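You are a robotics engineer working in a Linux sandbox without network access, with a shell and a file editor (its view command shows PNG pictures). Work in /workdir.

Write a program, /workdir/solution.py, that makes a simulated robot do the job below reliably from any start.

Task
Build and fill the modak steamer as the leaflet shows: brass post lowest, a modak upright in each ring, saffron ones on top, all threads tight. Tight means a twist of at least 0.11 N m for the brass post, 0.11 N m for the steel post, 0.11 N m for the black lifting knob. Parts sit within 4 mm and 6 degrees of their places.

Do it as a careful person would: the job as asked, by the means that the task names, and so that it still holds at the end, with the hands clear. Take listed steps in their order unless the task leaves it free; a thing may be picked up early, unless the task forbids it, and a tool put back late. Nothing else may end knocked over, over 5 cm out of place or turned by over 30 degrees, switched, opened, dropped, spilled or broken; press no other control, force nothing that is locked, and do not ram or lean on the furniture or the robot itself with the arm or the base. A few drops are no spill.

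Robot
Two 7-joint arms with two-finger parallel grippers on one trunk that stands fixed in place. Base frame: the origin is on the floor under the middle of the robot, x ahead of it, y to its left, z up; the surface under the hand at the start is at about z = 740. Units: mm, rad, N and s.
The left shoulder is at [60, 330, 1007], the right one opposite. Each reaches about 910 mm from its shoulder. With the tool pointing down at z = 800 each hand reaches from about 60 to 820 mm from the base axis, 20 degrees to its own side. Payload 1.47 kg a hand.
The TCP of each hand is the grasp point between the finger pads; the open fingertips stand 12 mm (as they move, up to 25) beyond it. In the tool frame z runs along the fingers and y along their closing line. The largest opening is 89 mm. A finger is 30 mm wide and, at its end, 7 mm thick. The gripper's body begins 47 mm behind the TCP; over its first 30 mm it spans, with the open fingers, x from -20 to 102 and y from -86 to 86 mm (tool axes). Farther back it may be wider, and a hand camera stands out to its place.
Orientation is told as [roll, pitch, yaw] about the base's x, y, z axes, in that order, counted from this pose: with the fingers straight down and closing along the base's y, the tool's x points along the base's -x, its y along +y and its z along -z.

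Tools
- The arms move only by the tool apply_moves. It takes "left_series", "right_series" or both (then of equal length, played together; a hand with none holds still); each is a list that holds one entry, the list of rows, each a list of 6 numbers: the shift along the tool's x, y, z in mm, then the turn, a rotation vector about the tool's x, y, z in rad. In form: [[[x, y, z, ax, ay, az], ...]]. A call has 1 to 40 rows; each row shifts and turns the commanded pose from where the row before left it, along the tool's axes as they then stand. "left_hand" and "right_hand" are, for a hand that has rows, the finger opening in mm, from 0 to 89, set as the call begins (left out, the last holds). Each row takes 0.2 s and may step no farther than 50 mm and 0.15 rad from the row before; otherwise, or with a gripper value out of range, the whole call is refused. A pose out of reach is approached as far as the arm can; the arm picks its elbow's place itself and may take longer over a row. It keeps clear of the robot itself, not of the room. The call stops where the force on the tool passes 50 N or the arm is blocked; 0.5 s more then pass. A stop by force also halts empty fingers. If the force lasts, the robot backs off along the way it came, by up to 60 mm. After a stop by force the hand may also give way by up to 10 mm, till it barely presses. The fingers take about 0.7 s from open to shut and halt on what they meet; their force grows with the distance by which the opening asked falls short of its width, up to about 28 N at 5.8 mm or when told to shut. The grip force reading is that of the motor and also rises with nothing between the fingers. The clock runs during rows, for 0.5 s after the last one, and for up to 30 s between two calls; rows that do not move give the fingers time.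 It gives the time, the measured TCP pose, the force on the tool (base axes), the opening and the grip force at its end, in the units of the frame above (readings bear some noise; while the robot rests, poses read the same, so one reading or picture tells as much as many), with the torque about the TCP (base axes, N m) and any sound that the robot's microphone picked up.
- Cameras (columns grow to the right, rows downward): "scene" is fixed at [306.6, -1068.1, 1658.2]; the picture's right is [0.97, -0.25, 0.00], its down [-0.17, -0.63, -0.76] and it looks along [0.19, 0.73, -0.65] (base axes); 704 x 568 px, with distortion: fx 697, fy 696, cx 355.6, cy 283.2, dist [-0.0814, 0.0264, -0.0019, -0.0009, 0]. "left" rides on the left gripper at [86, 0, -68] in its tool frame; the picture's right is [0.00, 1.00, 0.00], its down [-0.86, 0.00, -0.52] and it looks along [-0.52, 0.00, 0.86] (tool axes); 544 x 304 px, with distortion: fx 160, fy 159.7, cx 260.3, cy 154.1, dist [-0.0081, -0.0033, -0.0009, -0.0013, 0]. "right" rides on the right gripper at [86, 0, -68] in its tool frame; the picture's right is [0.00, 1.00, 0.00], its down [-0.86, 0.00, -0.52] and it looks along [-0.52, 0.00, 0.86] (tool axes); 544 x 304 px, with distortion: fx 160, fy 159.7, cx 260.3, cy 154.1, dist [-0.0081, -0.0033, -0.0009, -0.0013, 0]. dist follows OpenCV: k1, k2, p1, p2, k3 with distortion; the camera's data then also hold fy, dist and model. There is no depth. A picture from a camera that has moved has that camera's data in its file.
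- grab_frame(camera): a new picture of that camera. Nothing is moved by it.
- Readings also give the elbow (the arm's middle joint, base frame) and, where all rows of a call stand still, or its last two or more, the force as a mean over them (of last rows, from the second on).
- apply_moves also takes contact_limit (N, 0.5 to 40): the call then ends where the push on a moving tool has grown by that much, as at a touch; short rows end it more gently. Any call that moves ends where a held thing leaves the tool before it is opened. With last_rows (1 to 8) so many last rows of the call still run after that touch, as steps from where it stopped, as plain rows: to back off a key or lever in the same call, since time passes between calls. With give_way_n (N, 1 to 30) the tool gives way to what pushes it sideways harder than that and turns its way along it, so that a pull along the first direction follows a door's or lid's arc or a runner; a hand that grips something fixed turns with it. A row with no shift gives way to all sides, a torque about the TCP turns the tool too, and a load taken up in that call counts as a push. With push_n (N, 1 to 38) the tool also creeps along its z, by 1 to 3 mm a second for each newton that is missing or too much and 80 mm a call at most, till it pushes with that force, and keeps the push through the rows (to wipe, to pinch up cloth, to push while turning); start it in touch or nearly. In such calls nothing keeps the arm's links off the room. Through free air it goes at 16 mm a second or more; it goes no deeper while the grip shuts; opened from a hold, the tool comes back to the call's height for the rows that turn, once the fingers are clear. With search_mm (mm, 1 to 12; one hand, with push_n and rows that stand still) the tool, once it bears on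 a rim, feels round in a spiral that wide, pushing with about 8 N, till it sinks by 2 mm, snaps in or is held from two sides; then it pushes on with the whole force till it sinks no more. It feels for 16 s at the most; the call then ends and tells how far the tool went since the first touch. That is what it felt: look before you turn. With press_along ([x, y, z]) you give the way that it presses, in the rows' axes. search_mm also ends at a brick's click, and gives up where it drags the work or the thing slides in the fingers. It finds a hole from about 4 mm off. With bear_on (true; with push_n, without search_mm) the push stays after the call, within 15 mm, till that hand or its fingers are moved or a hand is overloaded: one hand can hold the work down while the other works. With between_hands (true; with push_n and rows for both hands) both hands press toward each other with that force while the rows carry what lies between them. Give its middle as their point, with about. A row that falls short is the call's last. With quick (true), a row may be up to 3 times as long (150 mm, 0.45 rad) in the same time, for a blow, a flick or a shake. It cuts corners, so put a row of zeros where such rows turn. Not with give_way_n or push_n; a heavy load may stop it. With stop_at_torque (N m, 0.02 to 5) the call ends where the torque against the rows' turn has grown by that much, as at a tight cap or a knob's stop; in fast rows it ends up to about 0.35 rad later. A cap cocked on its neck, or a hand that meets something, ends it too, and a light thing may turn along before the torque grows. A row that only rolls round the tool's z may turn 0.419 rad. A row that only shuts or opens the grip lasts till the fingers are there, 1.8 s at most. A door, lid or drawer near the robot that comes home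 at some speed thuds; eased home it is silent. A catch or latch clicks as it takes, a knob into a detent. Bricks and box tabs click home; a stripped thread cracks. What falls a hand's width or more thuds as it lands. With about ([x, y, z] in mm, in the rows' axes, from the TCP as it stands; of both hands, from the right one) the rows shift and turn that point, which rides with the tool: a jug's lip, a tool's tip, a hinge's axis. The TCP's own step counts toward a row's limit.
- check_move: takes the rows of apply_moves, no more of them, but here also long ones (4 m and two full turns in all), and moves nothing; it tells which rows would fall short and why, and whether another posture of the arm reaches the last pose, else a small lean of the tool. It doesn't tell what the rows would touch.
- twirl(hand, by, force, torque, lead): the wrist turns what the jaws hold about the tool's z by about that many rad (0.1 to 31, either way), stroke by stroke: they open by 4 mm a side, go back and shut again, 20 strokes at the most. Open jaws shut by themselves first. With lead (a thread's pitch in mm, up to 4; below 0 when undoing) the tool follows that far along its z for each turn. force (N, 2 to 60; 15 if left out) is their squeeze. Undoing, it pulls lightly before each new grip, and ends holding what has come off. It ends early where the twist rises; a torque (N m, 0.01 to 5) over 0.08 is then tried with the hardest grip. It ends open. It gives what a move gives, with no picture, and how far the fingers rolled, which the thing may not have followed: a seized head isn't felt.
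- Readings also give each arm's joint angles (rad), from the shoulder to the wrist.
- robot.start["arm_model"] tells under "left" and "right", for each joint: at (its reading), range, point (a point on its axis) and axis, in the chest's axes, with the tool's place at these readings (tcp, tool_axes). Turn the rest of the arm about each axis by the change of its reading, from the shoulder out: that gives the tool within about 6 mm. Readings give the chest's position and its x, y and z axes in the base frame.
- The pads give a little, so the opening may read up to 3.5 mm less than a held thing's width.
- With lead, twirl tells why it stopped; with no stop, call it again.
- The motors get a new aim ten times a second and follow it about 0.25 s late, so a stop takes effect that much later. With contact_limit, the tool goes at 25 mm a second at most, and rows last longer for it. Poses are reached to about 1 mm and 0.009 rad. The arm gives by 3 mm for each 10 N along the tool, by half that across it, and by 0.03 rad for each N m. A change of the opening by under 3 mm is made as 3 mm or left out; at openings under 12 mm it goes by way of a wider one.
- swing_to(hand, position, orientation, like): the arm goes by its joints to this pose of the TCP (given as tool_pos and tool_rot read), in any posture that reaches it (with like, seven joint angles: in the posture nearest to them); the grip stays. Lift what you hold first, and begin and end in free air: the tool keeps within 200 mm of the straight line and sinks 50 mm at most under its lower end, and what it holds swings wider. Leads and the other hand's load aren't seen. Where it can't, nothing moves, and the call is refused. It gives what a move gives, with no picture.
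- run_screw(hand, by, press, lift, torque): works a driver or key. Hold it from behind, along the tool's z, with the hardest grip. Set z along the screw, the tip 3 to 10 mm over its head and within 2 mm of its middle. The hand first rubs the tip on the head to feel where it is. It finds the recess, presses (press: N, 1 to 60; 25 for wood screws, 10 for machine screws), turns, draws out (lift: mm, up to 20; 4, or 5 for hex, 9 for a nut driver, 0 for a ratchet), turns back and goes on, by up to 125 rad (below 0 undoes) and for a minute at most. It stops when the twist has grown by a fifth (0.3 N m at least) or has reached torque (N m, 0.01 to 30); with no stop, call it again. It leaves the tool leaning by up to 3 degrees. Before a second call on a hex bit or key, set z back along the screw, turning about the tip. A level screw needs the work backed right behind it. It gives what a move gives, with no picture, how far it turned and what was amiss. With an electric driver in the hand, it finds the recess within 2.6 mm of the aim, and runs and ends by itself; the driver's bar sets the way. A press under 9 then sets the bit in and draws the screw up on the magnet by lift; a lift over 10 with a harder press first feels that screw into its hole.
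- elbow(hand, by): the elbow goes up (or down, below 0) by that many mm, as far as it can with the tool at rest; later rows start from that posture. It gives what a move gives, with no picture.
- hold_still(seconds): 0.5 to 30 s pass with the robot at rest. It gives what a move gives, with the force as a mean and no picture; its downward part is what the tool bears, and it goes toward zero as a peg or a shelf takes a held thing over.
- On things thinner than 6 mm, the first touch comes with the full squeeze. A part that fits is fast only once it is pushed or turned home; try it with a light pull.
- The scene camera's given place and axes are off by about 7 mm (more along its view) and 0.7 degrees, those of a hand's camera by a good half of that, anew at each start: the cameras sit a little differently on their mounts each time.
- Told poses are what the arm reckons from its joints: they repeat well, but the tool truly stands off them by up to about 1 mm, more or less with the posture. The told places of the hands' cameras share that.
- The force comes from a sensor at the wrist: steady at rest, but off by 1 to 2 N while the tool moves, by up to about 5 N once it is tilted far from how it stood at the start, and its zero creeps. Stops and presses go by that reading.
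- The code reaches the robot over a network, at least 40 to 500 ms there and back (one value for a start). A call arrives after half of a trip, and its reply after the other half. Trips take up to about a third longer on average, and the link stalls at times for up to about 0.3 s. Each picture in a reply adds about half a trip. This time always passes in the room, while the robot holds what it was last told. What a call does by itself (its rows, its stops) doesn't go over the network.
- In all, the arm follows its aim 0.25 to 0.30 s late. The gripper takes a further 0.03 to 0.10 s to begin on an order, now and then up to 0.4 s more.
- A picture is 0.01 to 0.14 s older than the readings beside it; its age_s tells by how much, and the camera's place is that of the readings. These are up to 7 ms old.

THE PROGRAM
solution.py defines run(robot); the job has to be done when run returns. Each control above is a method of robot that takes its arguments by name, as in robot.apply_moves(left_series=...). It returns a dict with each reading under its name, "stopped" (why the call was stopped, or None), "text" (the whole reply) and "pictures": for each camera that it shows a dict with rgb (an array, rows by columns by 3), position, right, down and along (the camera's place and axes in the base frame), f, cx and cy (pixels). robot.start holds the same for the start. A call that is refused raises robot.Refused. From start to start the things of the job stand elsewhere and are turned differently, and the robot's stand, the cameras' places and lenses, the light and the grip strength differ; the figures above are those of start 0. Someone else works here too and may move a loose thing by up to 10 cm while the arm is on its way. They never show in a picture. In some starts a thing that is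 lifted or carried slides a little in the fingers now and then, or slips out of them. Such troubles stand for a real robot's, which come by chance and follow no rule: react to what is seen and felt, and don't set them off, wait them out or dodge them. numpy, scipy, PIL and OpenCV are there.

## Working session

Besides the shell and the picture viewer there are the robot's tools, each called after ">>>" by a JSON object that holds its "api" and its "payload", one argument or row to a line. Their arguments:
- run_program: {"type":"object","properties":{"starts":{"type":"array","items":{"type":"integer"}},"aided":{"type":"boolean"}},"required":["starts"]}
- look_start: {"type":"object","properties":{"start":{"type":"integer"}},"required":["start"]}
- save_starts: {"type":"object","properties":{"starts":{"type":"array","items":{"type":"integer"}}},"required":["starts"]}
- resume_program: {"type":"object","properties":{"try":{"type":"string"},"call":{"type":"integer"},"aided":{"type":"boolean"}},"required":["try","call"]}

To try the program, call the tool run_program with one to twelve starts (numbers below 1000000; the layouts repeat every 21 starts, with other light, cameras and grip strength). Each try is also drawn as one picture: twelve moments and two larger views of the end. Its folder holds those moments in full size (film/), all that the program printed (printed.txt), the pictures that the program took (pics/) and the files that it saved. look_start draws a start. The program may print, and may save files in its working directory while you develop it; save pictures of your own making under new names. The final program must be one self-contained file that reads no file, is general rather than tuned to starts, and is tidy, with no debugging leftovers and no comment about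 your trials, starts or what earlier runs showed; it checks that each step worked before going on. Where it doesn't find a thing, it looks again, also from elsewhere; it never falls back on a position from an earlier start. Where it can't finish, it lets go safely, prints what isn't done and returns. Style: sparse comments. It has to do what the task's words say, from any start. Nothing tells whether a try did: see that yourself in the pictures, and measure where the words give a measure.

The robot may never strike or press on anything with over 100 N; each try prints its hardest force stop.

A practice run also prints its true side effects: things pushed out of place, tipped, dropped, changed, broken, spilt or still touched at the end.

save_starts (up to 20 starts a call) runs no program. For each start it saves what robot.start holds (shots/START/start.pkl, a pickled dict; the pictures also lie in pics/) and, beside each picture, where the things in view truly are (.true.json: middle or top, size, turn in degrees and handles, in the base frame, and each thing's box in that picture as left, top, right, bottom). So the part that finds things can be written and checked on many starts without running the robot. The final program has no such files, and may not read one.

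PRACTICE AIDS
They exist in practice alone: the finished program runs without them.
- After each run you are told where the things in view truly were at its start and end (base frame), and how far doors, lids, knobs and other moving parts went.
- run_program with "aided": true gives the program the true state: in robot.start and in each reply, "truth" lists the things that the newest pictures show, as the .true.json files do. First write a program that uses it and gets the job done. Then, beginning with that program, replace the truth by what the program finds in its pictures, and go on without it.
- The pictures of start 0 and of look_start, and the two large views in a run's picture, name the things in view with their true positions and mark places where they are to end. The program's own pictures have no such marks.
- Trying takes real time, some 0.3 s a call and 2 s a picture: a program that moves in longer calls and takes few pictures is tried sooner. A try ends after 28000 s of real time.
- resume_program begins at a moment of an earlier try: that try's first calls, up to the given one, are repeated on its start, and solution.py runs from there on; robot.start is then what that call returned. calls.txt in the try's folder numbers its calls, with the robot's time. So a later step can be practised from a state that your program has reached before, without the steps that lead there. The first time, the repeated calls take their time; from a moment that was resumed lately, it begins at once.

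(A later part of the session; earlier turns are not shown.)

View /workdir/runs/052_start72/film.png

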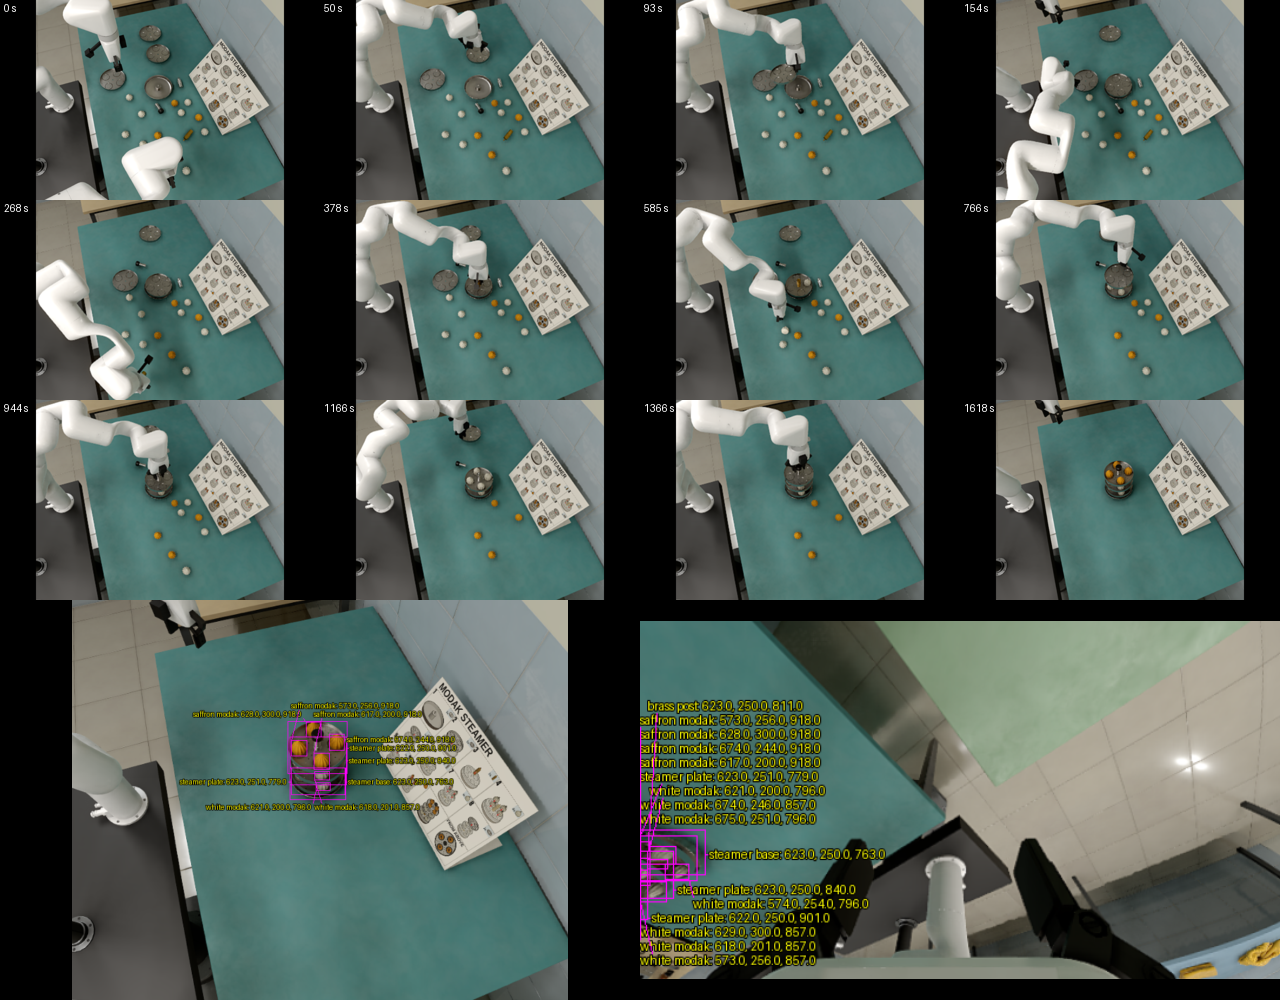

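```bash
cd /workdir && cat tmp/lg.sh; for s in 63 67; do echo == $s; grep -n -i -E "test release|stray|regrip|did not go" runs/052_start$s/log.txt | cut -c1-220 | head -40; done
```

```text
#!/bin/bash
# lg.sh run pattern nth before after [width]
n=$(grep -n "$2" runs/$1/log.txt | sed -n "$3p" | cut -d: -f1); sed -n "$((n-$4)),$((n+$5))p" runs/$1/log.txt | sed "s/^ *//; s/apply //; s/stopped in row/row/; s/(.* hand): the //; s/'//g; s/contact_limit/cl/; s/stop_at_torque/tq/; s/  */ /g; s/ Tz [-0-9.]*//; s/left_hand\|right_hand/h/" | cut -c1-${6:-125}
== 63
251:   !! test release low
252:  !! test release low
304:   stray brass post@620.8,-50.7 h0 0.74
306:  > regrip brass post@620.8,-50.7 h0
321:  < regrip (right hold(brass post@620.6,-50.2 h0 w22) T[620.62 -50.16 830.5 ][   0.     0.  -153.5] T[620.62 -50.16 884.75][   0.     0.  -153.5])
763:   !! test release high
764:  !! test release high
816:   stray steel post@621.9,-48.9 h0 0.45
1380:   !! test release low
1381:  !! test release low
1433:   stray knob@625.5,-48.9 h0 1.04
1435:  > regrip knob@625.5,-48.9 h0
1450:  < regrip (right hold(knob@625.2,-48.7 h0 w30) T[625.16 -48.67 965.3 ][   0.     0.  -153.5] T[ 625.16  -48.67 1002.33][   0.     0.  -153.5])
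== 67
265:   !! test release high
266:  !! test release high
319:   stray brass post@627.9,101.0 h0 0.72
321:  > regrip brass post@627.9,101.0 h0
333:  < regrip (left hold(brass post@629.2,100.2 h0 w22) T[629.22 100.18 830.5 ][  0.   0. 158.] T[629.22 100.18 884.75][  0.   0. 158.])
759:   !! the steel post did not go over the stud
760:  !! the steel post did not go over the stud
1270:   !! test release high
1271:  !! test release high
1325:   stray knob@633.2,97.0 h0 1.03
1327:  > regrip knob@633.2,97.0 h0
1339:  < regrip (left hold(knob@632.6,96.7 h0 w30) T[632.59  96.68 965.3 ][  0.    0.  157.8] T[ 632.59   96.68 1002.33][  0.    0.  157.8])
```

```bash
cd /workdir && cat src/e_job.py
```

```text
# ---------------------------------------------------------------- the job

PECKS = sorted((1.4 * (i * toward(0) + j * toward(60)) for i in range(-2, 3) for j in range(-2, 3) if abs(i + j) < 3),
               key=np.linalg.norm)
AHEAD = 8  # tightening a rod drags an upper plate round by about this much
RUN_UP = 24  # from where the fingers come down beside the base to where they push it


@dataclass
class Plan:
    arm: Arm
    hold: Hold
    relay: Thing = None


class Job(Workshop):
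    def pick_poses(self, arm, hold, ground, bare):
        thing = hold.thing
        frames = ([thing.frame] if thing.lying else spins(thing.frame, 90) if thing.solid is PLATE
                  else spins(replace(thing, heading=arm.outward(thing.at)).frame))
        return [(T, hover) for T, hover in arm.approaches(hold, frames, ground, bare, False)
                if all(np.abs(placed(T, finger_points(hold.opening)) - fingers).max() > 3 for fingers in self.bumps)]

    def place_poses(self, arm, hold, frames, ground):
        return arm.approaches(hold, frames, ground, ground, True)

    def ways(self, thing, most=50):
        return itertools.product(holds(thing, most), sorted(self.able, key=lambda arm: arm is not self.working))

    def picks(self, thing, ground, bare, most=50):
        """The holds and arms with which a thing can be picked up, the best first."""
        return ((hold, arm) for hold, arm in self.ways(thing, most) if self.pick_poses(arm, hold, ground, bare))

    def plan(self, thing, frames):
        """How to get a thing into one of the frames: straight there, or else first to another place on the table."""
        ground, bare = self.ground(), self.ground(thing)
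        upright, most = Thing(thing.kind, thing.at), 30 if thing.solid is MODAK else 16
        for hold, arm in () if thing.lying else self.picks(thing, ground, bare, most):
            if self.place_poses(arm, hold, frames, bare):
                return Plan(arm, hold)
        placer = next((arm for hold, arm in self.ways(upright, most) if self.place_poses(arm, hold, frames, bare)), None)
        if placer is None:
            raise Trouble(f"cannot reach the place for the {thing.kind}")
        picks = [(hold, arm) for hold, arm in self.picks(thing, ground, bare) if not hold.rough]
        need = upright.radius + (45 if thing.kind in RODS else 24)
        for company in ([placer], []) if thing.lying else ([placer],):
            spots = {arm: self.free_spots(thing, [arm] + company, need) for arm in self.able}
            for hold, arm in picks:
                for relay in (Thing(thing.kind, spot) for spot in spots[arm]):
                    if self.place_poses(arm, hold, relay.frames, bare):
                        return Plan(arm, hold, relay)
        return self.plan_aside(thing)

    def plan_aside(self, thing, clear_of=None):
        """How to move a thing to a place where it is easy to get at, however high the stack grows."""
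        ground, bare, later = self.ground(), self.ground(thing), self.ground(thing, storeys=3)

        @cache
        def relays(arm):
            places = [thing.put_down(spot, arm.outward(spot) + swing)
                      for spot in self.free_spots(thing, [arm], thing.radius + 32, clear_of)
                      for swing in ((180, 135, 225, 90, 270) if thing.lying else (0,))]
            return [relay for relay in places if any(self.pick_poses(arm, hold, later, later) for hold in handy(relay))]

        return next((Plan(arm, hold, relay) for hold, arm in self.picks(thing, ground, bare) for relay in relays(arm)
                     if self.place_poses(arm, hold, relay.frames, bare)), None)

    def obstacle(self, thing):
        """A neighbour that can be moved and keeps the hand from a thing, or None."""
        others = sorted((other for other in self.things if other is not thing and other.kind in ORDER
                         and apart(other.at, thing.at) < 260),
                        key=lambda other: apart(other.at, thing.at) - other.radius)
        for n in range(1, len(others) + 1):
            if any(self.picks(thing, self.ground(*others[:n]), self.ground(thing, *others[:n]))):
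                return next((other for other in others[n - 1::-1] + others[n:] if self.plan_aside(other, thing)), None)
        return None

    def with_top(self, top):
        other = copy(self)
        other.top = top
        return other

    def shuts_in(self, thing):
        """Whether the stack keeps the hand from a thing."""
        ground = self.ground(*self.things)
        return not any(self.picks(thing, ground, ground))

    def pushes(self, thing):
        """Ways to slide the stack till a thing can be got at: the arm, its first and last poses, and the one above."""
        base, ground, rest = Thing("base", self.top[:2, 3]), self.ground(), self.with_top(None).ground(thing)
        for distance, pitch, arm in itertools.product((35, 60, 85), (27, 33), self.able):
            R, corner = attitude(180, -pitch), np.array([73 + RUN_UP, 0, 3 + 30 * math.sin(math.radians(pitch))])
            hold = Hold(base, pose(corner - R @ [-15, 0, fingertip(60)], R), 60, 0)
            for T, hover in arm.approaches(hold, spins(base.frame, 15), ground, ground, False):
                way = unit(at_height(base.at - T[:2, 3], 0))
                end = shifted(T, (RUN_UP + distance) * way)
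                passed = base.at + np.linspace(12, distance, 5)[:, None] * way[:2]
                if (way[:2] @ (thing.at - base.at) < 0 and rest.room[tuple(cell_of(passed).T)].min() > 88
                        and arm.stance(end, rest, hold.opening)
                        and not self.with_top(shifted(self.top, distance * way)).shuts_in(thing)):
                    yield arm, T, end, hover

    def push_stack(self, thing):
        """Slides the stack gently by its base, if that is the only way to get at a thing."""
        if self.top is None or self.strays or apart(thing.at, self.top[:3, 3]) > 220 or not self.shuts_in(thing):
            return
        for arm, T, end, hover in itertools.islice(self.pushes(thing), 1):
            self.take_turn(arm)
            arm.grip(60)
            self.come_over(arm, [(T, hover)], self.ground())
            if arm.lower(T, 3, 5) > 3:
                raise Trouble("the fingers met something")
            arm.play(between(arm.aim, end, 3), contact_limit=15)
            arm.move(shifted(arm.aim, RUN_UP * unit(T[:3, 3] - end[:3, 3])), 10)
            self.top = shifted(self.top, at_height(arm.tool[:3, 3] - T[:3, 3], 0))
            arm.rise(hover[2, 3] - T[2, 3])
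            self.find_stack(arm)

    def shut_out(self, storeys):
        """The things that would be hard to get at once the stack is that high."""
        later = self.ground(*self.things, storeys=storeys)

        def hard(thing):
            return all(hold.rough for hold, _ in itertools.islice(self.picks(thing, later, later), 1))

        return [thing for thing in self.things if thing.kind in ORDER[len(self.built):]
                and (hard(thing) or thing.lying and hard(replace(thing, heading=thing.heading + 180)))]

    def come_over(self, arm, options, ground):
        for _ in range(2 if options else 0):
            for T, hover in options[:5]:
                if arm.travel(hover, ground, [T]):
                    return T, hover
            arm.park(ground)
        raise Trouble("found no clear way")

    def take_hold(self, arm, hold):
        """Shuts the fingers on a thing; gives the tool's pose and the one above it."""
        thing, ground, bare = hold.thing, self.ground(), self.ground(hold.thing)
        arm.grip(hold.opening)
        T, hover = self.come_over(arm, self.pick_poses(arm, hold, ground, bare), ground)
        if not still_there(arm.picture(), thing):
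            self.doubts.append((thing.kind, thing.at))
            raise Trouble(f"the {thing.kind} has moved")
        if thing.kind in RODS and not thing.lying and thing.level == TABLE:
            self.centre(arm, hold, T, bare)
        self.come_down(arm, hold, T)
        if not arm.squeeze(hold):
            arm.grip(hold.opening)
            self.doubts.append((thing.kind, thing.at))
            raise Trouble(f"missed the {thing.kind}")
        self.things.remove(thing)
        return T, hover

    def pick(self, arm, hold):
        _, hover = self.take_hold(arm, hold)
        arm.take(hold)
        arm.move(hover, 15)
        if not arm.holding:
            raise Trouble(f"the {hold.thing.kind} slipped out")

    def come_down(self, arm, hold, T):
        if arm.lower(T, 3, 1.5 if hold.thing.level > TABLE else 5) > 3:
            self.doubts.append((hold.thing.kind, hold.thing.at))
            self.bumps.append(placed(T, finger_points(hold.opening)))
            raise Trouble("the fingers met something")

    def centre(self, arm, hold, T, bare):
        """Pinches a standing rod crosswise first, so that it ends in the middle of the pads."""
        for angle in (90, -90):
            turns = [swung(T, hold.thing.frame[:3, 3], about(UP, a)) for a in np.linspace(0, angle, 13)]
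            over = [shifted(S, (arm.aim[2, 3] - T[2, 3]) * UP) for S in turns]
            if arm.trace(arm.joints, over + turns[::-1]) is not None and all(
                    hand_clear(S, bare, hold.opening) for S in turns):
                arm.play(over)
                self.come_down(arm, hold, turns[-1])
                arm.grip(0)
                arm.grip(hold.opening)
                arm.play(turns[::-1])
                return

    def let_go(self, arm, hover):
        arm.grip(arm.hold.parting)
        arm.take(None)
        arm.move(shifted(arm.aim, (hover[2, 3] - arm.aim[2, 3]) * UP), 15)

    def set_down(self, arm, frames):
        ground = self.ground()
        T, hover = self.come_over(arm, self.place_poses(arm, arm.hold, frames, ground), ground)
        arm.lower(shifted(T, 12 * UP), 3, 5)
        if arm.lower(shifted(T, -4 * UP), 1.5 if arm.hold.soft else 2.5, 1) > 19:
            raise Trouble(f"the {arm.hold.thing.kind} touched down too early")
        self.let_go(arm, hover)

    def put_on_table(self, arm, relay):
        self.glance(arm, relay.at, (200, 260))
        if any(apart(other.at, relay.at) < other.radius + relay.radius for other in self.things):
            raise Trouble("the spot is no longer free")
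        self.set_down(arm, relay.frames)
        self.things.append(relay)

    def take_up(self, thing, arm, planner, make_room=True):
        """Picks up a thing as planned after a close look, first moving any neighbour that is in the way."""
        for _ in range(7):
            self.take_turn(arm)
            thing = self.inspect(arm, thing)
            plan = planner(thing)
            if plan and plan.arm is arm:
                self.pick(arm, plan.hold)
                return plan
            if plan:
                arm = plan.arm
            elif not make_room:
                break
            elif obstacle := self.obstacle(thing):
                self.move_aside(obstacle, thing)
            else:
                self.push_stack(thing)
                break
        raise Trouble(f"cannot get at the {thing.kind}")

    def move_aside(self, thing, clear_of=None):
        plan = self.take_up(thing, self.nearest_arm(thing.at), lambda seen: self.plan_aside(seen, clear_of), not clear_of)
        self.put_on_table(plan.arm, plan.relay)

    def clear_plate(self):
        """Takes all that is loose on the top plate down to the table, with any modak that is in the way."""
        while self.strays:
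            movable = next((stray for stray in self.strays if self.plan_aside(stray)), None)
            if movable:
                self.move_aside(movable)
            elif self.filled and self.strays[0].solid is MODAK:
                nearest = min(self.filled, key=lambda ring: apart(placed(self.top, RINGS[ring]), self.strays[0].at))
                self.give_up_ring(nearest, np.zeros(2))
            else:
                raise Trouble(f"cannot get the {self.strays[0].kind} off the top plate")

    def choose(self, kind, frames):
        """The thing of that kind to take next, and the arm to look at it with."""
        self.search(kind)
        things = sorted(self.of_kind(kind), key=lambda thing: (
            thing.level == TABLE, self.doubted(thing),
            3 * min(apart(thing.at, frames[0][:3, 3]), 200) + apart(thing.at, self.nearest_arm(thing.at).shoulder)))
        for thing in things if SOLIDS[kind] is MODAK else ():
            plan = self.plan(thing, frames)
            if plan:
                return thing, plan.arm
        return things[0], self.nearest_arm(things[0].at)

    def fetch(self, kind, frames):
        """Picks up a thing of that kind in a way that suits the frames; gives the arm that holds it."""
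        thing, arm = self.choose(kind, frames)
        for _ in range(5):
            plan = self.take_up(thing, arm, lambda seen: self.plan(seen, frames))
            if plan.relay is None:
                return plan.arm
            self.put_on_table(plan.arm, plan.relay)
            thing = plan.relay
            arm = (self.plan(thing, frames) or plan).arm
        raise Trouble(f"could not get a good hold of the {kind}")

    def seat(self, arm, T, offsets, sink):
        """Lowers the load till it has sunk over the stud, trying the offsets in turn; T is its final pose."""
        on_stud = (14 if (T @ np.linalg.inv(arm.hold.grip))[2, 3] < BOSS + 20 else 12) - FLOOR * (arm.hold.thing.kind in RODS)
        for offset in offsets:
            aim = shifted(T, offset)
            arm.lower(shifted(aim, (on_stud + 5) * UP), 3, 5)
            height = arm.lower(shifted(aim, -3 * UP), 2.5, 1) - 3
            if height < on_stud - sink:
                return
            if height > 27:
                break
            # A rod that has slid down in the fingers meets the stud earlier.
            on_stud = max(on_stud, height)
            arm.move(shifted(aim, max(height + 10, on_stud + 5) * UP))
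        raise Trouble(f"the {arm.hold.thing.kind} did not go over the stud")

    def plate_in_hand(self, arm):
        """Measures how the plate hangs in the fingers; gives its pose."""
        picture = arm.picture()
        T, tips = picture.tool @ np.linalg.inv(arm.hold.grip), placed(picture.tool, [0, 0, 19])
        guesses = [shifted(swung(T, tips, about(picture.tool[:3, 0], a) @ about(picture.tool[:3, 1], b)), -drop * UP)
                   for a in range(-20, 21, 4) for b in (-10, -5, 0, 5, 10) for drop in (0, 5)]
        found = find_plate(picture, guesses, [yaw + quarter for yaw in range(-9, 10, 3) for quarter in (0, 90)], 14)
        if not found or len(found[1]) < 20:
            raise Trouble("cannot make out the plate in the hand")
        arm.hold.grip = np.linalg.inv(found[0]) @ picture.tool
        arm.take(arm.hold)
        return found[0]

    def find_base(self):
        for _ in range(2):
            for dish in self.of_kind("base") + self.of_kind("plate"):
                arm = self.nearest_arm(dish.at)
                self.take_turn(arm)
                with suppress(Trouble):
                    self.inspect(arm, dish)
                if len(self.of_kind("base")) == 1:
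                    return self.of_kind("base")[0]
            self.resurvey()
        raise Trouble("found no base")

    def seated(self, plate):
        """Whether a plate lies level over the stud, and an upper one with its rings over those below."""
        F = plate.frame
        if self.top is None:
            return F[2, 2] > 0.997 and abs(F[2, 3] - BOSS) < 4
        return (F[2, 2] > 0.997 and np.linalg.norm(F[:3, 3] - self.top[:3, 3] - STOREY * UP) < 6
                and abs(wrapped(plate.heading - heading_of(self.top[:3, 0]) - AHEAD, 90)) < 8)

    def bring_plate(self):
        def frames():
            return spins(pose(at_height(base.at, BOSS)) if base else self.top @ pose(STOREY * UP, about(UP, AHEAD)), 90)

        base = self.find_base() if self.top is None else None
        arm = self.fetch("plate", frames())
        self.plate_in_hand(arm)
        if base:
            base = self.inspect(arm, base)
        else:
            self.find_stack(arm)
        ground = self.ground()
        T, hover = self.come_over(arm, self.place_poses(arm, arm.hold, frames(), ground), ground)
        goal = T @ np.linalg.inv(arm.hold.grip)
        self.plate_in_hand(arm)
        arm.move(shifted(goal @ arm.hold.grip, hover[:3, 3] - T[:3, 3]))
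        self.seat(arm, goal @ arm.hold.grip, PECKS, 7)
        if self.plate_in_hand(arm)[2, 3] > goal[2, 3] + 6:
            raise Trouble("the plate rests on the stud")
        self.let_go(arm, hover)
        self.look_for_plate(goal[:2, 3], arm)

    def add_plate(self):
        storey = self.built.count("plate") + 1
        if not self.strays:
            if storey > 1:
                self.look_ahead(storey)
            self.bring_plate()
        plate = next((stray for stray in self.strays if stray.kind == "plate" and self.seated(stray)), None)
        if plate is None:
            self.clear_plate()
            self.find_fallen(self.built[-1] if self.built else "plate")
            raise Trouble("the plate did not come to sit over the stud")
        self.things = [thing for thing in self.things if thing is not plate and thing.kind != "base"]
        self.top = Thing("plate", plate.at, plate.heading, level=BOSS + (storey - 1) * STOREY).frame
        self.rod, self.filled = None, []
        self.built.append("plate")

    def bring_rod(self, kind):
        """Sets a rod on the stud; gives the arm, its hold, its pose for the screwing and the one above that."""
        def frames():
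            return spins(shifted(self.top, FLOOR * UP))

        self.clear_plate()
        if kind == RODS[0]:
            self.look_ahead(1)
        arm = self.fetch(kind, frames())
        self.find_stack(arm, beside=110)
        hold, ground = arm.hold, self.ground()
        T, hover = self.come_over(arm, self.place_poses(arm, hold, frames(), ground), ground)
        self.seat(arm, T, [PECKS[0], 7 * toward(heading_of(T[:3, 1]))] + PECKS, 3.3)
        arm.take(None)
        return arm, hold, shifted(T, 4 * UP), hover

    def regrip(self, rod):
        """Takes hold of a rod that has slipped onto the stud; gives what bring_rod gives."""
        rod.lean, rod.level = (0.0, 0.0, 0.0), self.top[2, 3] + FLOOR + 4
        for hold, arm in self.picks(rod, self.ground(), self.ground(rod), 16):
            self.take_turn(arm)
            self.find_stack(arm)
            rod.at = self.top[:2, 3]
            return arm, hold, *self.take_hold(arm, hold)
        raise Trouble(f"cannot get at the {rod.kind}")

    def add_rod(self, kind):
        self.ready(self.arms[1])
        self.search(kind)
        caught = [rod for rod in self.strays if rod.kind == kind and not rod.lying and np.linalg.norm(rod.lean) < 0.1]
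        arm, hold, T, hover = self.regrip(caught[0]) if caught else self.bring_rod(kind)
        try:
            fast = Screwing(arm, hold, T, self.ground()).run()
        finally:
            arm.grip(hold.opening)
            arm.rise(hover[2, 3] - T[2, 3] + 14)
        if not fast:
            self.find_fallen(kind)
            raise Trouble(f"the {kind} has come off the stud")
        self.rod = kind
        self.built.append(kind)

    def add_modak(self, kind):
        def frames():
            return spins(self.top @ pose(RINGS[ring] + FLOOR * UP))

        if [(stray.kind, stray.lying) for stray in self.strays] != [(kind, False)]:
            self.clear_plate()
        ring = min(set(range(4)) - set(self.filled), key=lambda ring: (
            [apart(stray.at, placed(self.top, RINGS[ring])) for stray in self.strays], -placed(self.top, RINGS[ring])[0]))
        if self.strays and not self.plan(self.strays[0], frames()):
            self.clear_plate()
        arm = self.fetch(kind, frames())
        again = arm.hold.thing.level > TABLE
        self.find_stack(arm, beside=110)
        self.set_down(arm, frames())
        self.filled.append(ring)
        self.built.append(kind)
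        if not self.check_rings(arm, 3.4 if again else 2.8):
            if self.lacking(kind):
                self.find_fallen(kind)
            raise Trouble("a modak does not stand in the middle of its ring")

    def put_back(self, arm):
        thing = arm.hold.thing
        for spot in [thing.at] * (thing.level == TABLE) + self.free_spots(thing, [arm], thing.radius + 25):
            with suppress(Trouble):
                return self.put_on_table(arm, thing.put_down(spot, thing.heading))
            arm.rise(30)
            if not arm.holding:
                return None
        with suppress(Trouble):
            arm.lower(pose(at_height(arm.aim[:3, 3], TABLE), arm.aim[:3, :3]), 2.5, 3)
        return None

    def recover(self):
        """Puts back whatever is in the hand and gets clear."""
        arm = self.working
        arm.rise(50)
        if arm.holding:
            self.put_back(arm)
        if arm.hold:
            kind, at = arm.hold.thing.kind, (arm.tool @ np.linalg.inv(arm.hold.grip))[:2, 3]
            arm.grip(arm.hold.opening)
            arm.take(None)
            arm.rise(60)
            self.find_fallen(kind, at)
        elif any(self.doubted(stray) for stray in self.strays):
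            self.find_fallen(self.strays[0].kind)

    def attempt(self, name, step):
        try:
            if self.astray:
                self.search_stack()
            step()
            return True
        except Stuck:
            raise
        except Trouble as trouble:
            print(f"{name}: {trouble}")
            with suppress(Trouble):
                self.recover()
            return False

    def look_ahead(self, storeys):
        if any(self.lacking(kind) for kind in ORDER):
            self.resurvey()
        tried = []
        for _ in range(10):
            thing = next((thing for thing in self.shut_out(storeys)
                          if sum(apart(at, thing.at) < 15 for at in tried) < 2), None)
            if thing is None:
                return
            tried.append(thing.at)
            self.attempt(f"moving the {thing.kind} clear of the stack", partial(self.move_aside, thing))

    def add(self, kind):
        self.ready(self.arms[0])
        if kind == "plate":
            self.add_plate()
        elif kind in RODS:
            self.add_rod(kind)
        else:
            self.add_modak(kind)

    def work(self):
        """Adds the next part of the leaflet's order till all are there, or one has failed too often."""
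        failures = Counter()
        while (step := len(self.built)) < len(ORDER) and failures[step] < 10:
            failures[step] += not self.attempt(ORDER[step], partial(self.add, ORDER[step]))

    def finish(self):
        arm = self.working
        with suppress(Trouble):
            if arm.holding:
                self.put_back(arm)
            arm.grip(max(arm.opening, 20))
            arm.take(None)
            arm.park(self.ground())


def run(robot):
    job = Job(robot)
    try:
        job.work()
    except Exception as error:
        print(f"gave up: {error!r}")
    job.finish()
    left = ORDER[len(job.built):]
    print("not done: " + ", ".join(left) if left else "the steamer is built and filled")
```

View /workdir/runs/052_start67/film.png

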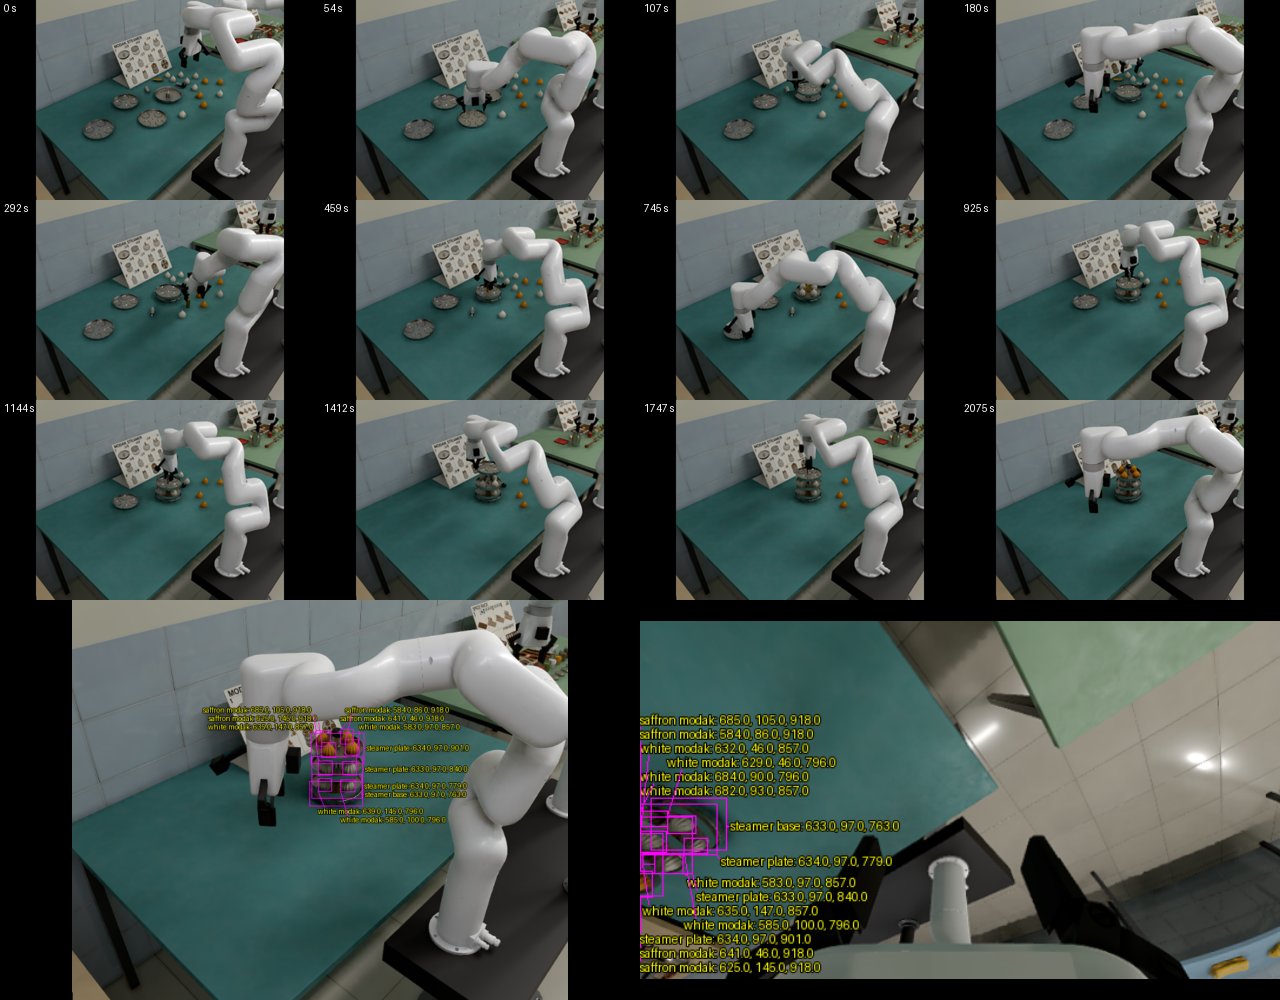

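```bash
cd /workdir && tmp/lg.sh 052_start67 "did not go over" 1 32 14 150; echo ======; tmp/lg.sh 052_start63 "stray steel" 1 3 50 150
```

```text
#414 l 21 {cl: 2.5} [628.9, 97.0, 900.3] F [-0.1, -0.5, -0.4] w 22.0 28.1 t914 STOP row 9 force on the tool changed by as much as was asked; the comma
#415 l 1 [628.9, 98.4, 909.8] F [-0.2, -0.7, -1.0] w 22.0 27.8 t915 
#416 l 2 {cl: 3} [631.3, 101.2, 905.4] F [-0.6, -0.7, -1.2] w 22.0 27.9 t916 
#417 l 21 {cl: 2.5} [631.1, 100.8, 898.3] F [-0.1, -0.9, -1.5] w 22.0 27.5 t919 STOP row 9 force on the tool changed by as much as was asked; the comm
#418 l 1 [630.9, 101.1, 908.2] F [-0.4, -0.8, -0.9] w 22.0 28.0 t920 
#419 l 2 {cl: 3} [630.9, 96.3, 906.0] F [-0.1, -0.9, -1.0] w 22.0 28.0 t921 
#420 l 21 {cl: 2.5} [631.0, 96.4, 900.3] F [0.2, -0.7, -0.1] w 22.0 28.2 t924 STOP row 9 force on the tool changed by as much as was asked; the comman
#421 l 1 [630.4, 96.4, 909.7] F [-0.6, -1.0, -1.2] w 22.0 28.0 t925 
#422 l 2 {cl: 3} [634.2, 99.5, 906.3] F [-0.5, -0.3, -1.2] w 22.0 28.1 t926 
#423 l 21 {cl: 2.5} [633.8, 99.6, 900.2] F [-0.1, -0.5, -0.2] w 22.0 28.2 t928 STOP row 9 force on the tool changed by as much as was asked; the comma
#424 l 1 [633.4, 100.0, 909.7] F [0.2, -0.4, -1.5] w 22.0 28.3 t930 
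#425 l 2 {cl: 3} [632.8, 97.9, 905.5] F [0.0, -0.4, -1.1] w 22.0 28.0 t931 
#426 l 21 {cl: 2.5} [633.2, 97.5, 900.2] F [0.0, -0.4, -0.1] w 22.0 28.1 t933 STOP row 8 force on the tool changed by as much as was asked; the comman
#427 l 1 [632.4, 97.6, 910.0] F [-0.2, -0.5, -1.2] w 22.0 28.1 t934 
#428 l 2 {cl: 3} [629.3, 100.9, 905.7] F [-0.5, -1.1, -0.8] w 22.0 28.1 t936 
#429 l 21 {cl: 2.5} [630.0, 100.3, 898.3] F [0.3, -0.7, -1.7] w 22.0 27.8 t938 STOP row 11 force on the tool changed by as much as was asked; the comm
#430 l 1 [628.9, 102.4, 908.3] F [-0.1, -0.6, -1.3] w 22.0 27.9 t939 
#431 l 2 {cl: 3} [631.7, 96.2, 905.6] F [-0.3, -0.7, -1.0] w 22.0 27.9 t941 
#432 l 21 {cl: 2.5} [632.2, 96.4, 900.3] F [-0.3, -0.6, 0.1] w 22.0 27.6 t943 STOP row 8 force on the tool changed by as much as was asked; the comman
#433 l 1 [631.9, 95.9, 909.8] F [0.1, -0.4, -1.5] w 22.0 28.0 t944 
#434 l 2 {cl: 3} [628.4, 98.5, 905.7] F [-0.5, -0.4, -1.5] w 22.0 27.7 t945 
#435 l 21 {cl: 2.5} [628.5, 98.3, 900.4] F [0.0, -0.4, -0.5] w 22.0 28.3 t948 STOP row 8 force on the tool changed by as much as was asked; the comman
#436 l 1 [628.2, 99.1, 910.1] F [0.1, -0.7, -1.3] w 22.0 27.6 t949 
#437 l 2 {cl: 3} [629.7, 96.0, 905.3] F [-0.1, -0.7, -1.2] w 22.0 27.8 t950 
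#438 l 21 {cl: 2.5} [629.5, 96.0, 900.3] F [-0.5, -0.9, -0.4] w 22.0 27.7 t952 STOP row 8 force on the tool changed by as much as was asked; the comma
#439 l 1 [629.6, 96.8, 910.2] F [-0.7, -0.9, -1.4] w 22.0 28.4 t953 
#440 l 2 {cl: 3} [633.2, 101.4, 905.5] F [-0.3, -0.8, -1.3] w 22.0 28.0 t955 
#441 l 21 {cl: 2.5} [633.2, 101.3, 900.2] F [0.1, -0.8, -0.2] w 22.0 27.5 t957 STOP row 8 force on the tool changed by as much as was asked; the comma
#442 l 1 [631.6, 101.3, 910.4] F [-0.4, -0.7, -1.6] w 22.0 28.4 t958 
#443 l 2 {cl: 3} [633.6, 98.4, 905.7] F [-0.1, -0.8, -1.3] w 22.0 28.3 t959 
#444 l 21 {cl: 2.5} [634.2, 98.3, 900.4] F [0.1, -0.7, -0.3] w 22.0 27.9 t962 STOP row 9 force on the tool changed by as much as was asked; the comman
#445 l 1 [633.9, 99.1, 910.4] F [-0.4, -0.8, -1.7] w 22.0 27.4 t963 
!! the steel post did not go over the stud
!! the steel post did not go over the stud
> recover
#446 l 5 [633.1, 99.3, 961.0] F [-0.2, -0.8, -2.0] w 22.0 27.8 t965 
> put_back left
> put_on_table left steel post@580.7,289.9 h0
#447 l 11 [511.7, 295.2, 866.6] F [-0.3, -0.7, -1.5] w 22.0 27.9 t968 
#448 pic 99
> set_down left .
#449 l 5 [580.8, 290.3, 846.9] F [-0.3, -0.3, -1.6] w 22.0 27.8 t970 
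#450 l 9 {cl: 3} [580.2, 289.5, 804.7] F [-0.3, -0.6, -1.5] w 22.0 27.7 t973 
#451 l 16 {cl: 2.5} [581.1, 290.1, 793.3] F [-0.3, -0.6, -0.6] w 22.0 27.4 t977 STOP row 15 force on the tool changed by as much as was asked; the com
> let_go left T[580.74 289.92 847.15][ 0. 0. 180.]
#452 l 4 {h: 37.0} [581.1, 290.1, 793.3] F [-0.4, -0.6, -1.0] w 36.9 0.1 t978 
#453 l 4 [580.4, 289.9, 847.6] F [0.0, -0.5, -1.2] w 36.9 0.1 t980 
======
#450 pic 120
#451 r 18 [644.0, -114.6, 918.5] F [-0.6, -0.2, -0.2] w 88.7 0.0 t890 
#452 pic 121
stray steel post@621.9,-48.9 h0 0.45
> add_rod steel post
> clear_plate
> plan_aside steel post@621.9,-48.9 h0
< plan_aside plan(right tilt 10 w22 -> steel post@586.0,-218.0 h12)
> move_aside steel post@621.9,-48.9 h0
> park .
#453 r 21 [375.9, -576.8, 1070.7] F [-0.5, 0.0, -0.5] w 88.7 0.1 t904 
#454 swing r 0 {hand: right} [374.9, -576.4, 1069.7] F [-0.5, 0.0, -0.4] w 88.7 0.1 t908 
> inspect right steel post@621.9,-48.9 h0
< inspect steel post@621.9,-48.9 h0
> plan_aside steel post@621.9,-48.9 h0 None
< plan_aside plan(right tilt 10 w22 -> steel post@586.0,-218.0 h12)
> pick right hold(steel post@621.9,-48.9 h0 w22)
#455 r 4 {h: 37.0} [375.1, -576.0, 1070.7] F [-0.5, 0.0, -0.5] w 36.7 0.1 t910 
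#456 r 16 [630.5, -43.8, 950.5] F [-0.5, 0.0, -0.6] w 36.7 0.2 t914 
#457 pic 122
#458 r 38 {cl: 3} [632.0, -43.8, 892.6] F [-0.3, 0.0, -0.6] w 36.7 0.0 t923 
#459 r 4 {h: 0.0} [631.9, -43.6, 892.6] F [-0.5, 0.5, -0.6] w 22.1 27.9 t924 
#460 r 4 [631.1, -43.6, 950.2] F [-0.5, 0.0, -1.3] w 22.1 27.7 t926 
> put_on_table right steel post@586.0,-218.0 h12
#461 r 14 [518.9, -232.6, 866.2] F [-0.6, -0.3, -1.0] w 22.1 27.9 t929 
#462 pic 123
> set_down right .
#463 r 8 [587.1, -218.2, 847.0] F [-0.5, -0.3, -1.2] w 22.1 28.0 t932 
#464 r 9 {cl: 3} [586.8, -218.1, 804.4] F [-0.6, -0.1, -1.0] w 22.1 27.6 t934 
#465 r 16 {cl: 2.5} [586.9, -218.0, 795.0] F [-0.4, 0.0, -0.6] w 22.1 28.0 t937 STOP row 12 force on the tool changed by as much as was asked; the com
> let_go right T[ 586. -218. 847.15][ 0. 0. -138.]
#466 r 4 {h: 37.0} [586.9, -218.0, 795.0] F [-0.6, -0.2, -0.4] w 36.7 0.0 t939 
#467 r 4 [586.4, -218.4, 846.8] F [-0.5, -0.1, -0.5] w 36.7 0.1 t940 
> fetch steel post .
> inspect right steel post@586.0,-218.0 h12
#468 r 4 {h: 89.0} [586.6, -218.5, 846.7] F [-0.5, -0.1, -0.6] w 88.4 0.1 t942 
#469 r 6 [548.0, -276.5, 856.4] F [-0.5, 0.0, -0.6] w 88.4 0.1 t944 
#470 pic 124
#471 r 5 [548.9, -275.8, 977.2] F [-0.6, -0.3, -0.7] w 88.4 0.0 t946 
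#472 pic 125
#473 r 5 [572.1, -262.6, 857.0] F [-0.7, -0.2, -0.4] w 88.4 0.1 t948 
#474 pic 126
fit steel post@613.6,-201.3 h0 0.430
fit steel post@602.2,-209.4 h-139 lying 0.085
fit steel post@610.8,-202.2 h41 lying 0.043
< inspect steel post@610.8,-202.2 h41 lying
> plan steel post@610.8,-202.2 h41 lying .
> plan_aside steel post@610.8,-202.2 h41 lying
< plan_aside plan(right tilt 0 w22 -> steel post@590.0,-240.0 h235 lying)
< plan plan(right tilt 0 w22 -> steel post@590.0,-240.0 h235 lying)
> pick right hold(steel post@610.8,-202.2 h41 lying w22)
#475 r 4 {h: 39.0} [572.2, -262.7, 857.2] F [-0.6, -0.2, -0.3] w 38.8 0.0 t952 
#476 r 28 [611.2, -201.3, 797.0] F [-0.7, -0.2, -0.7] w 38.8 0.1 t958 
#477 pic 127
```

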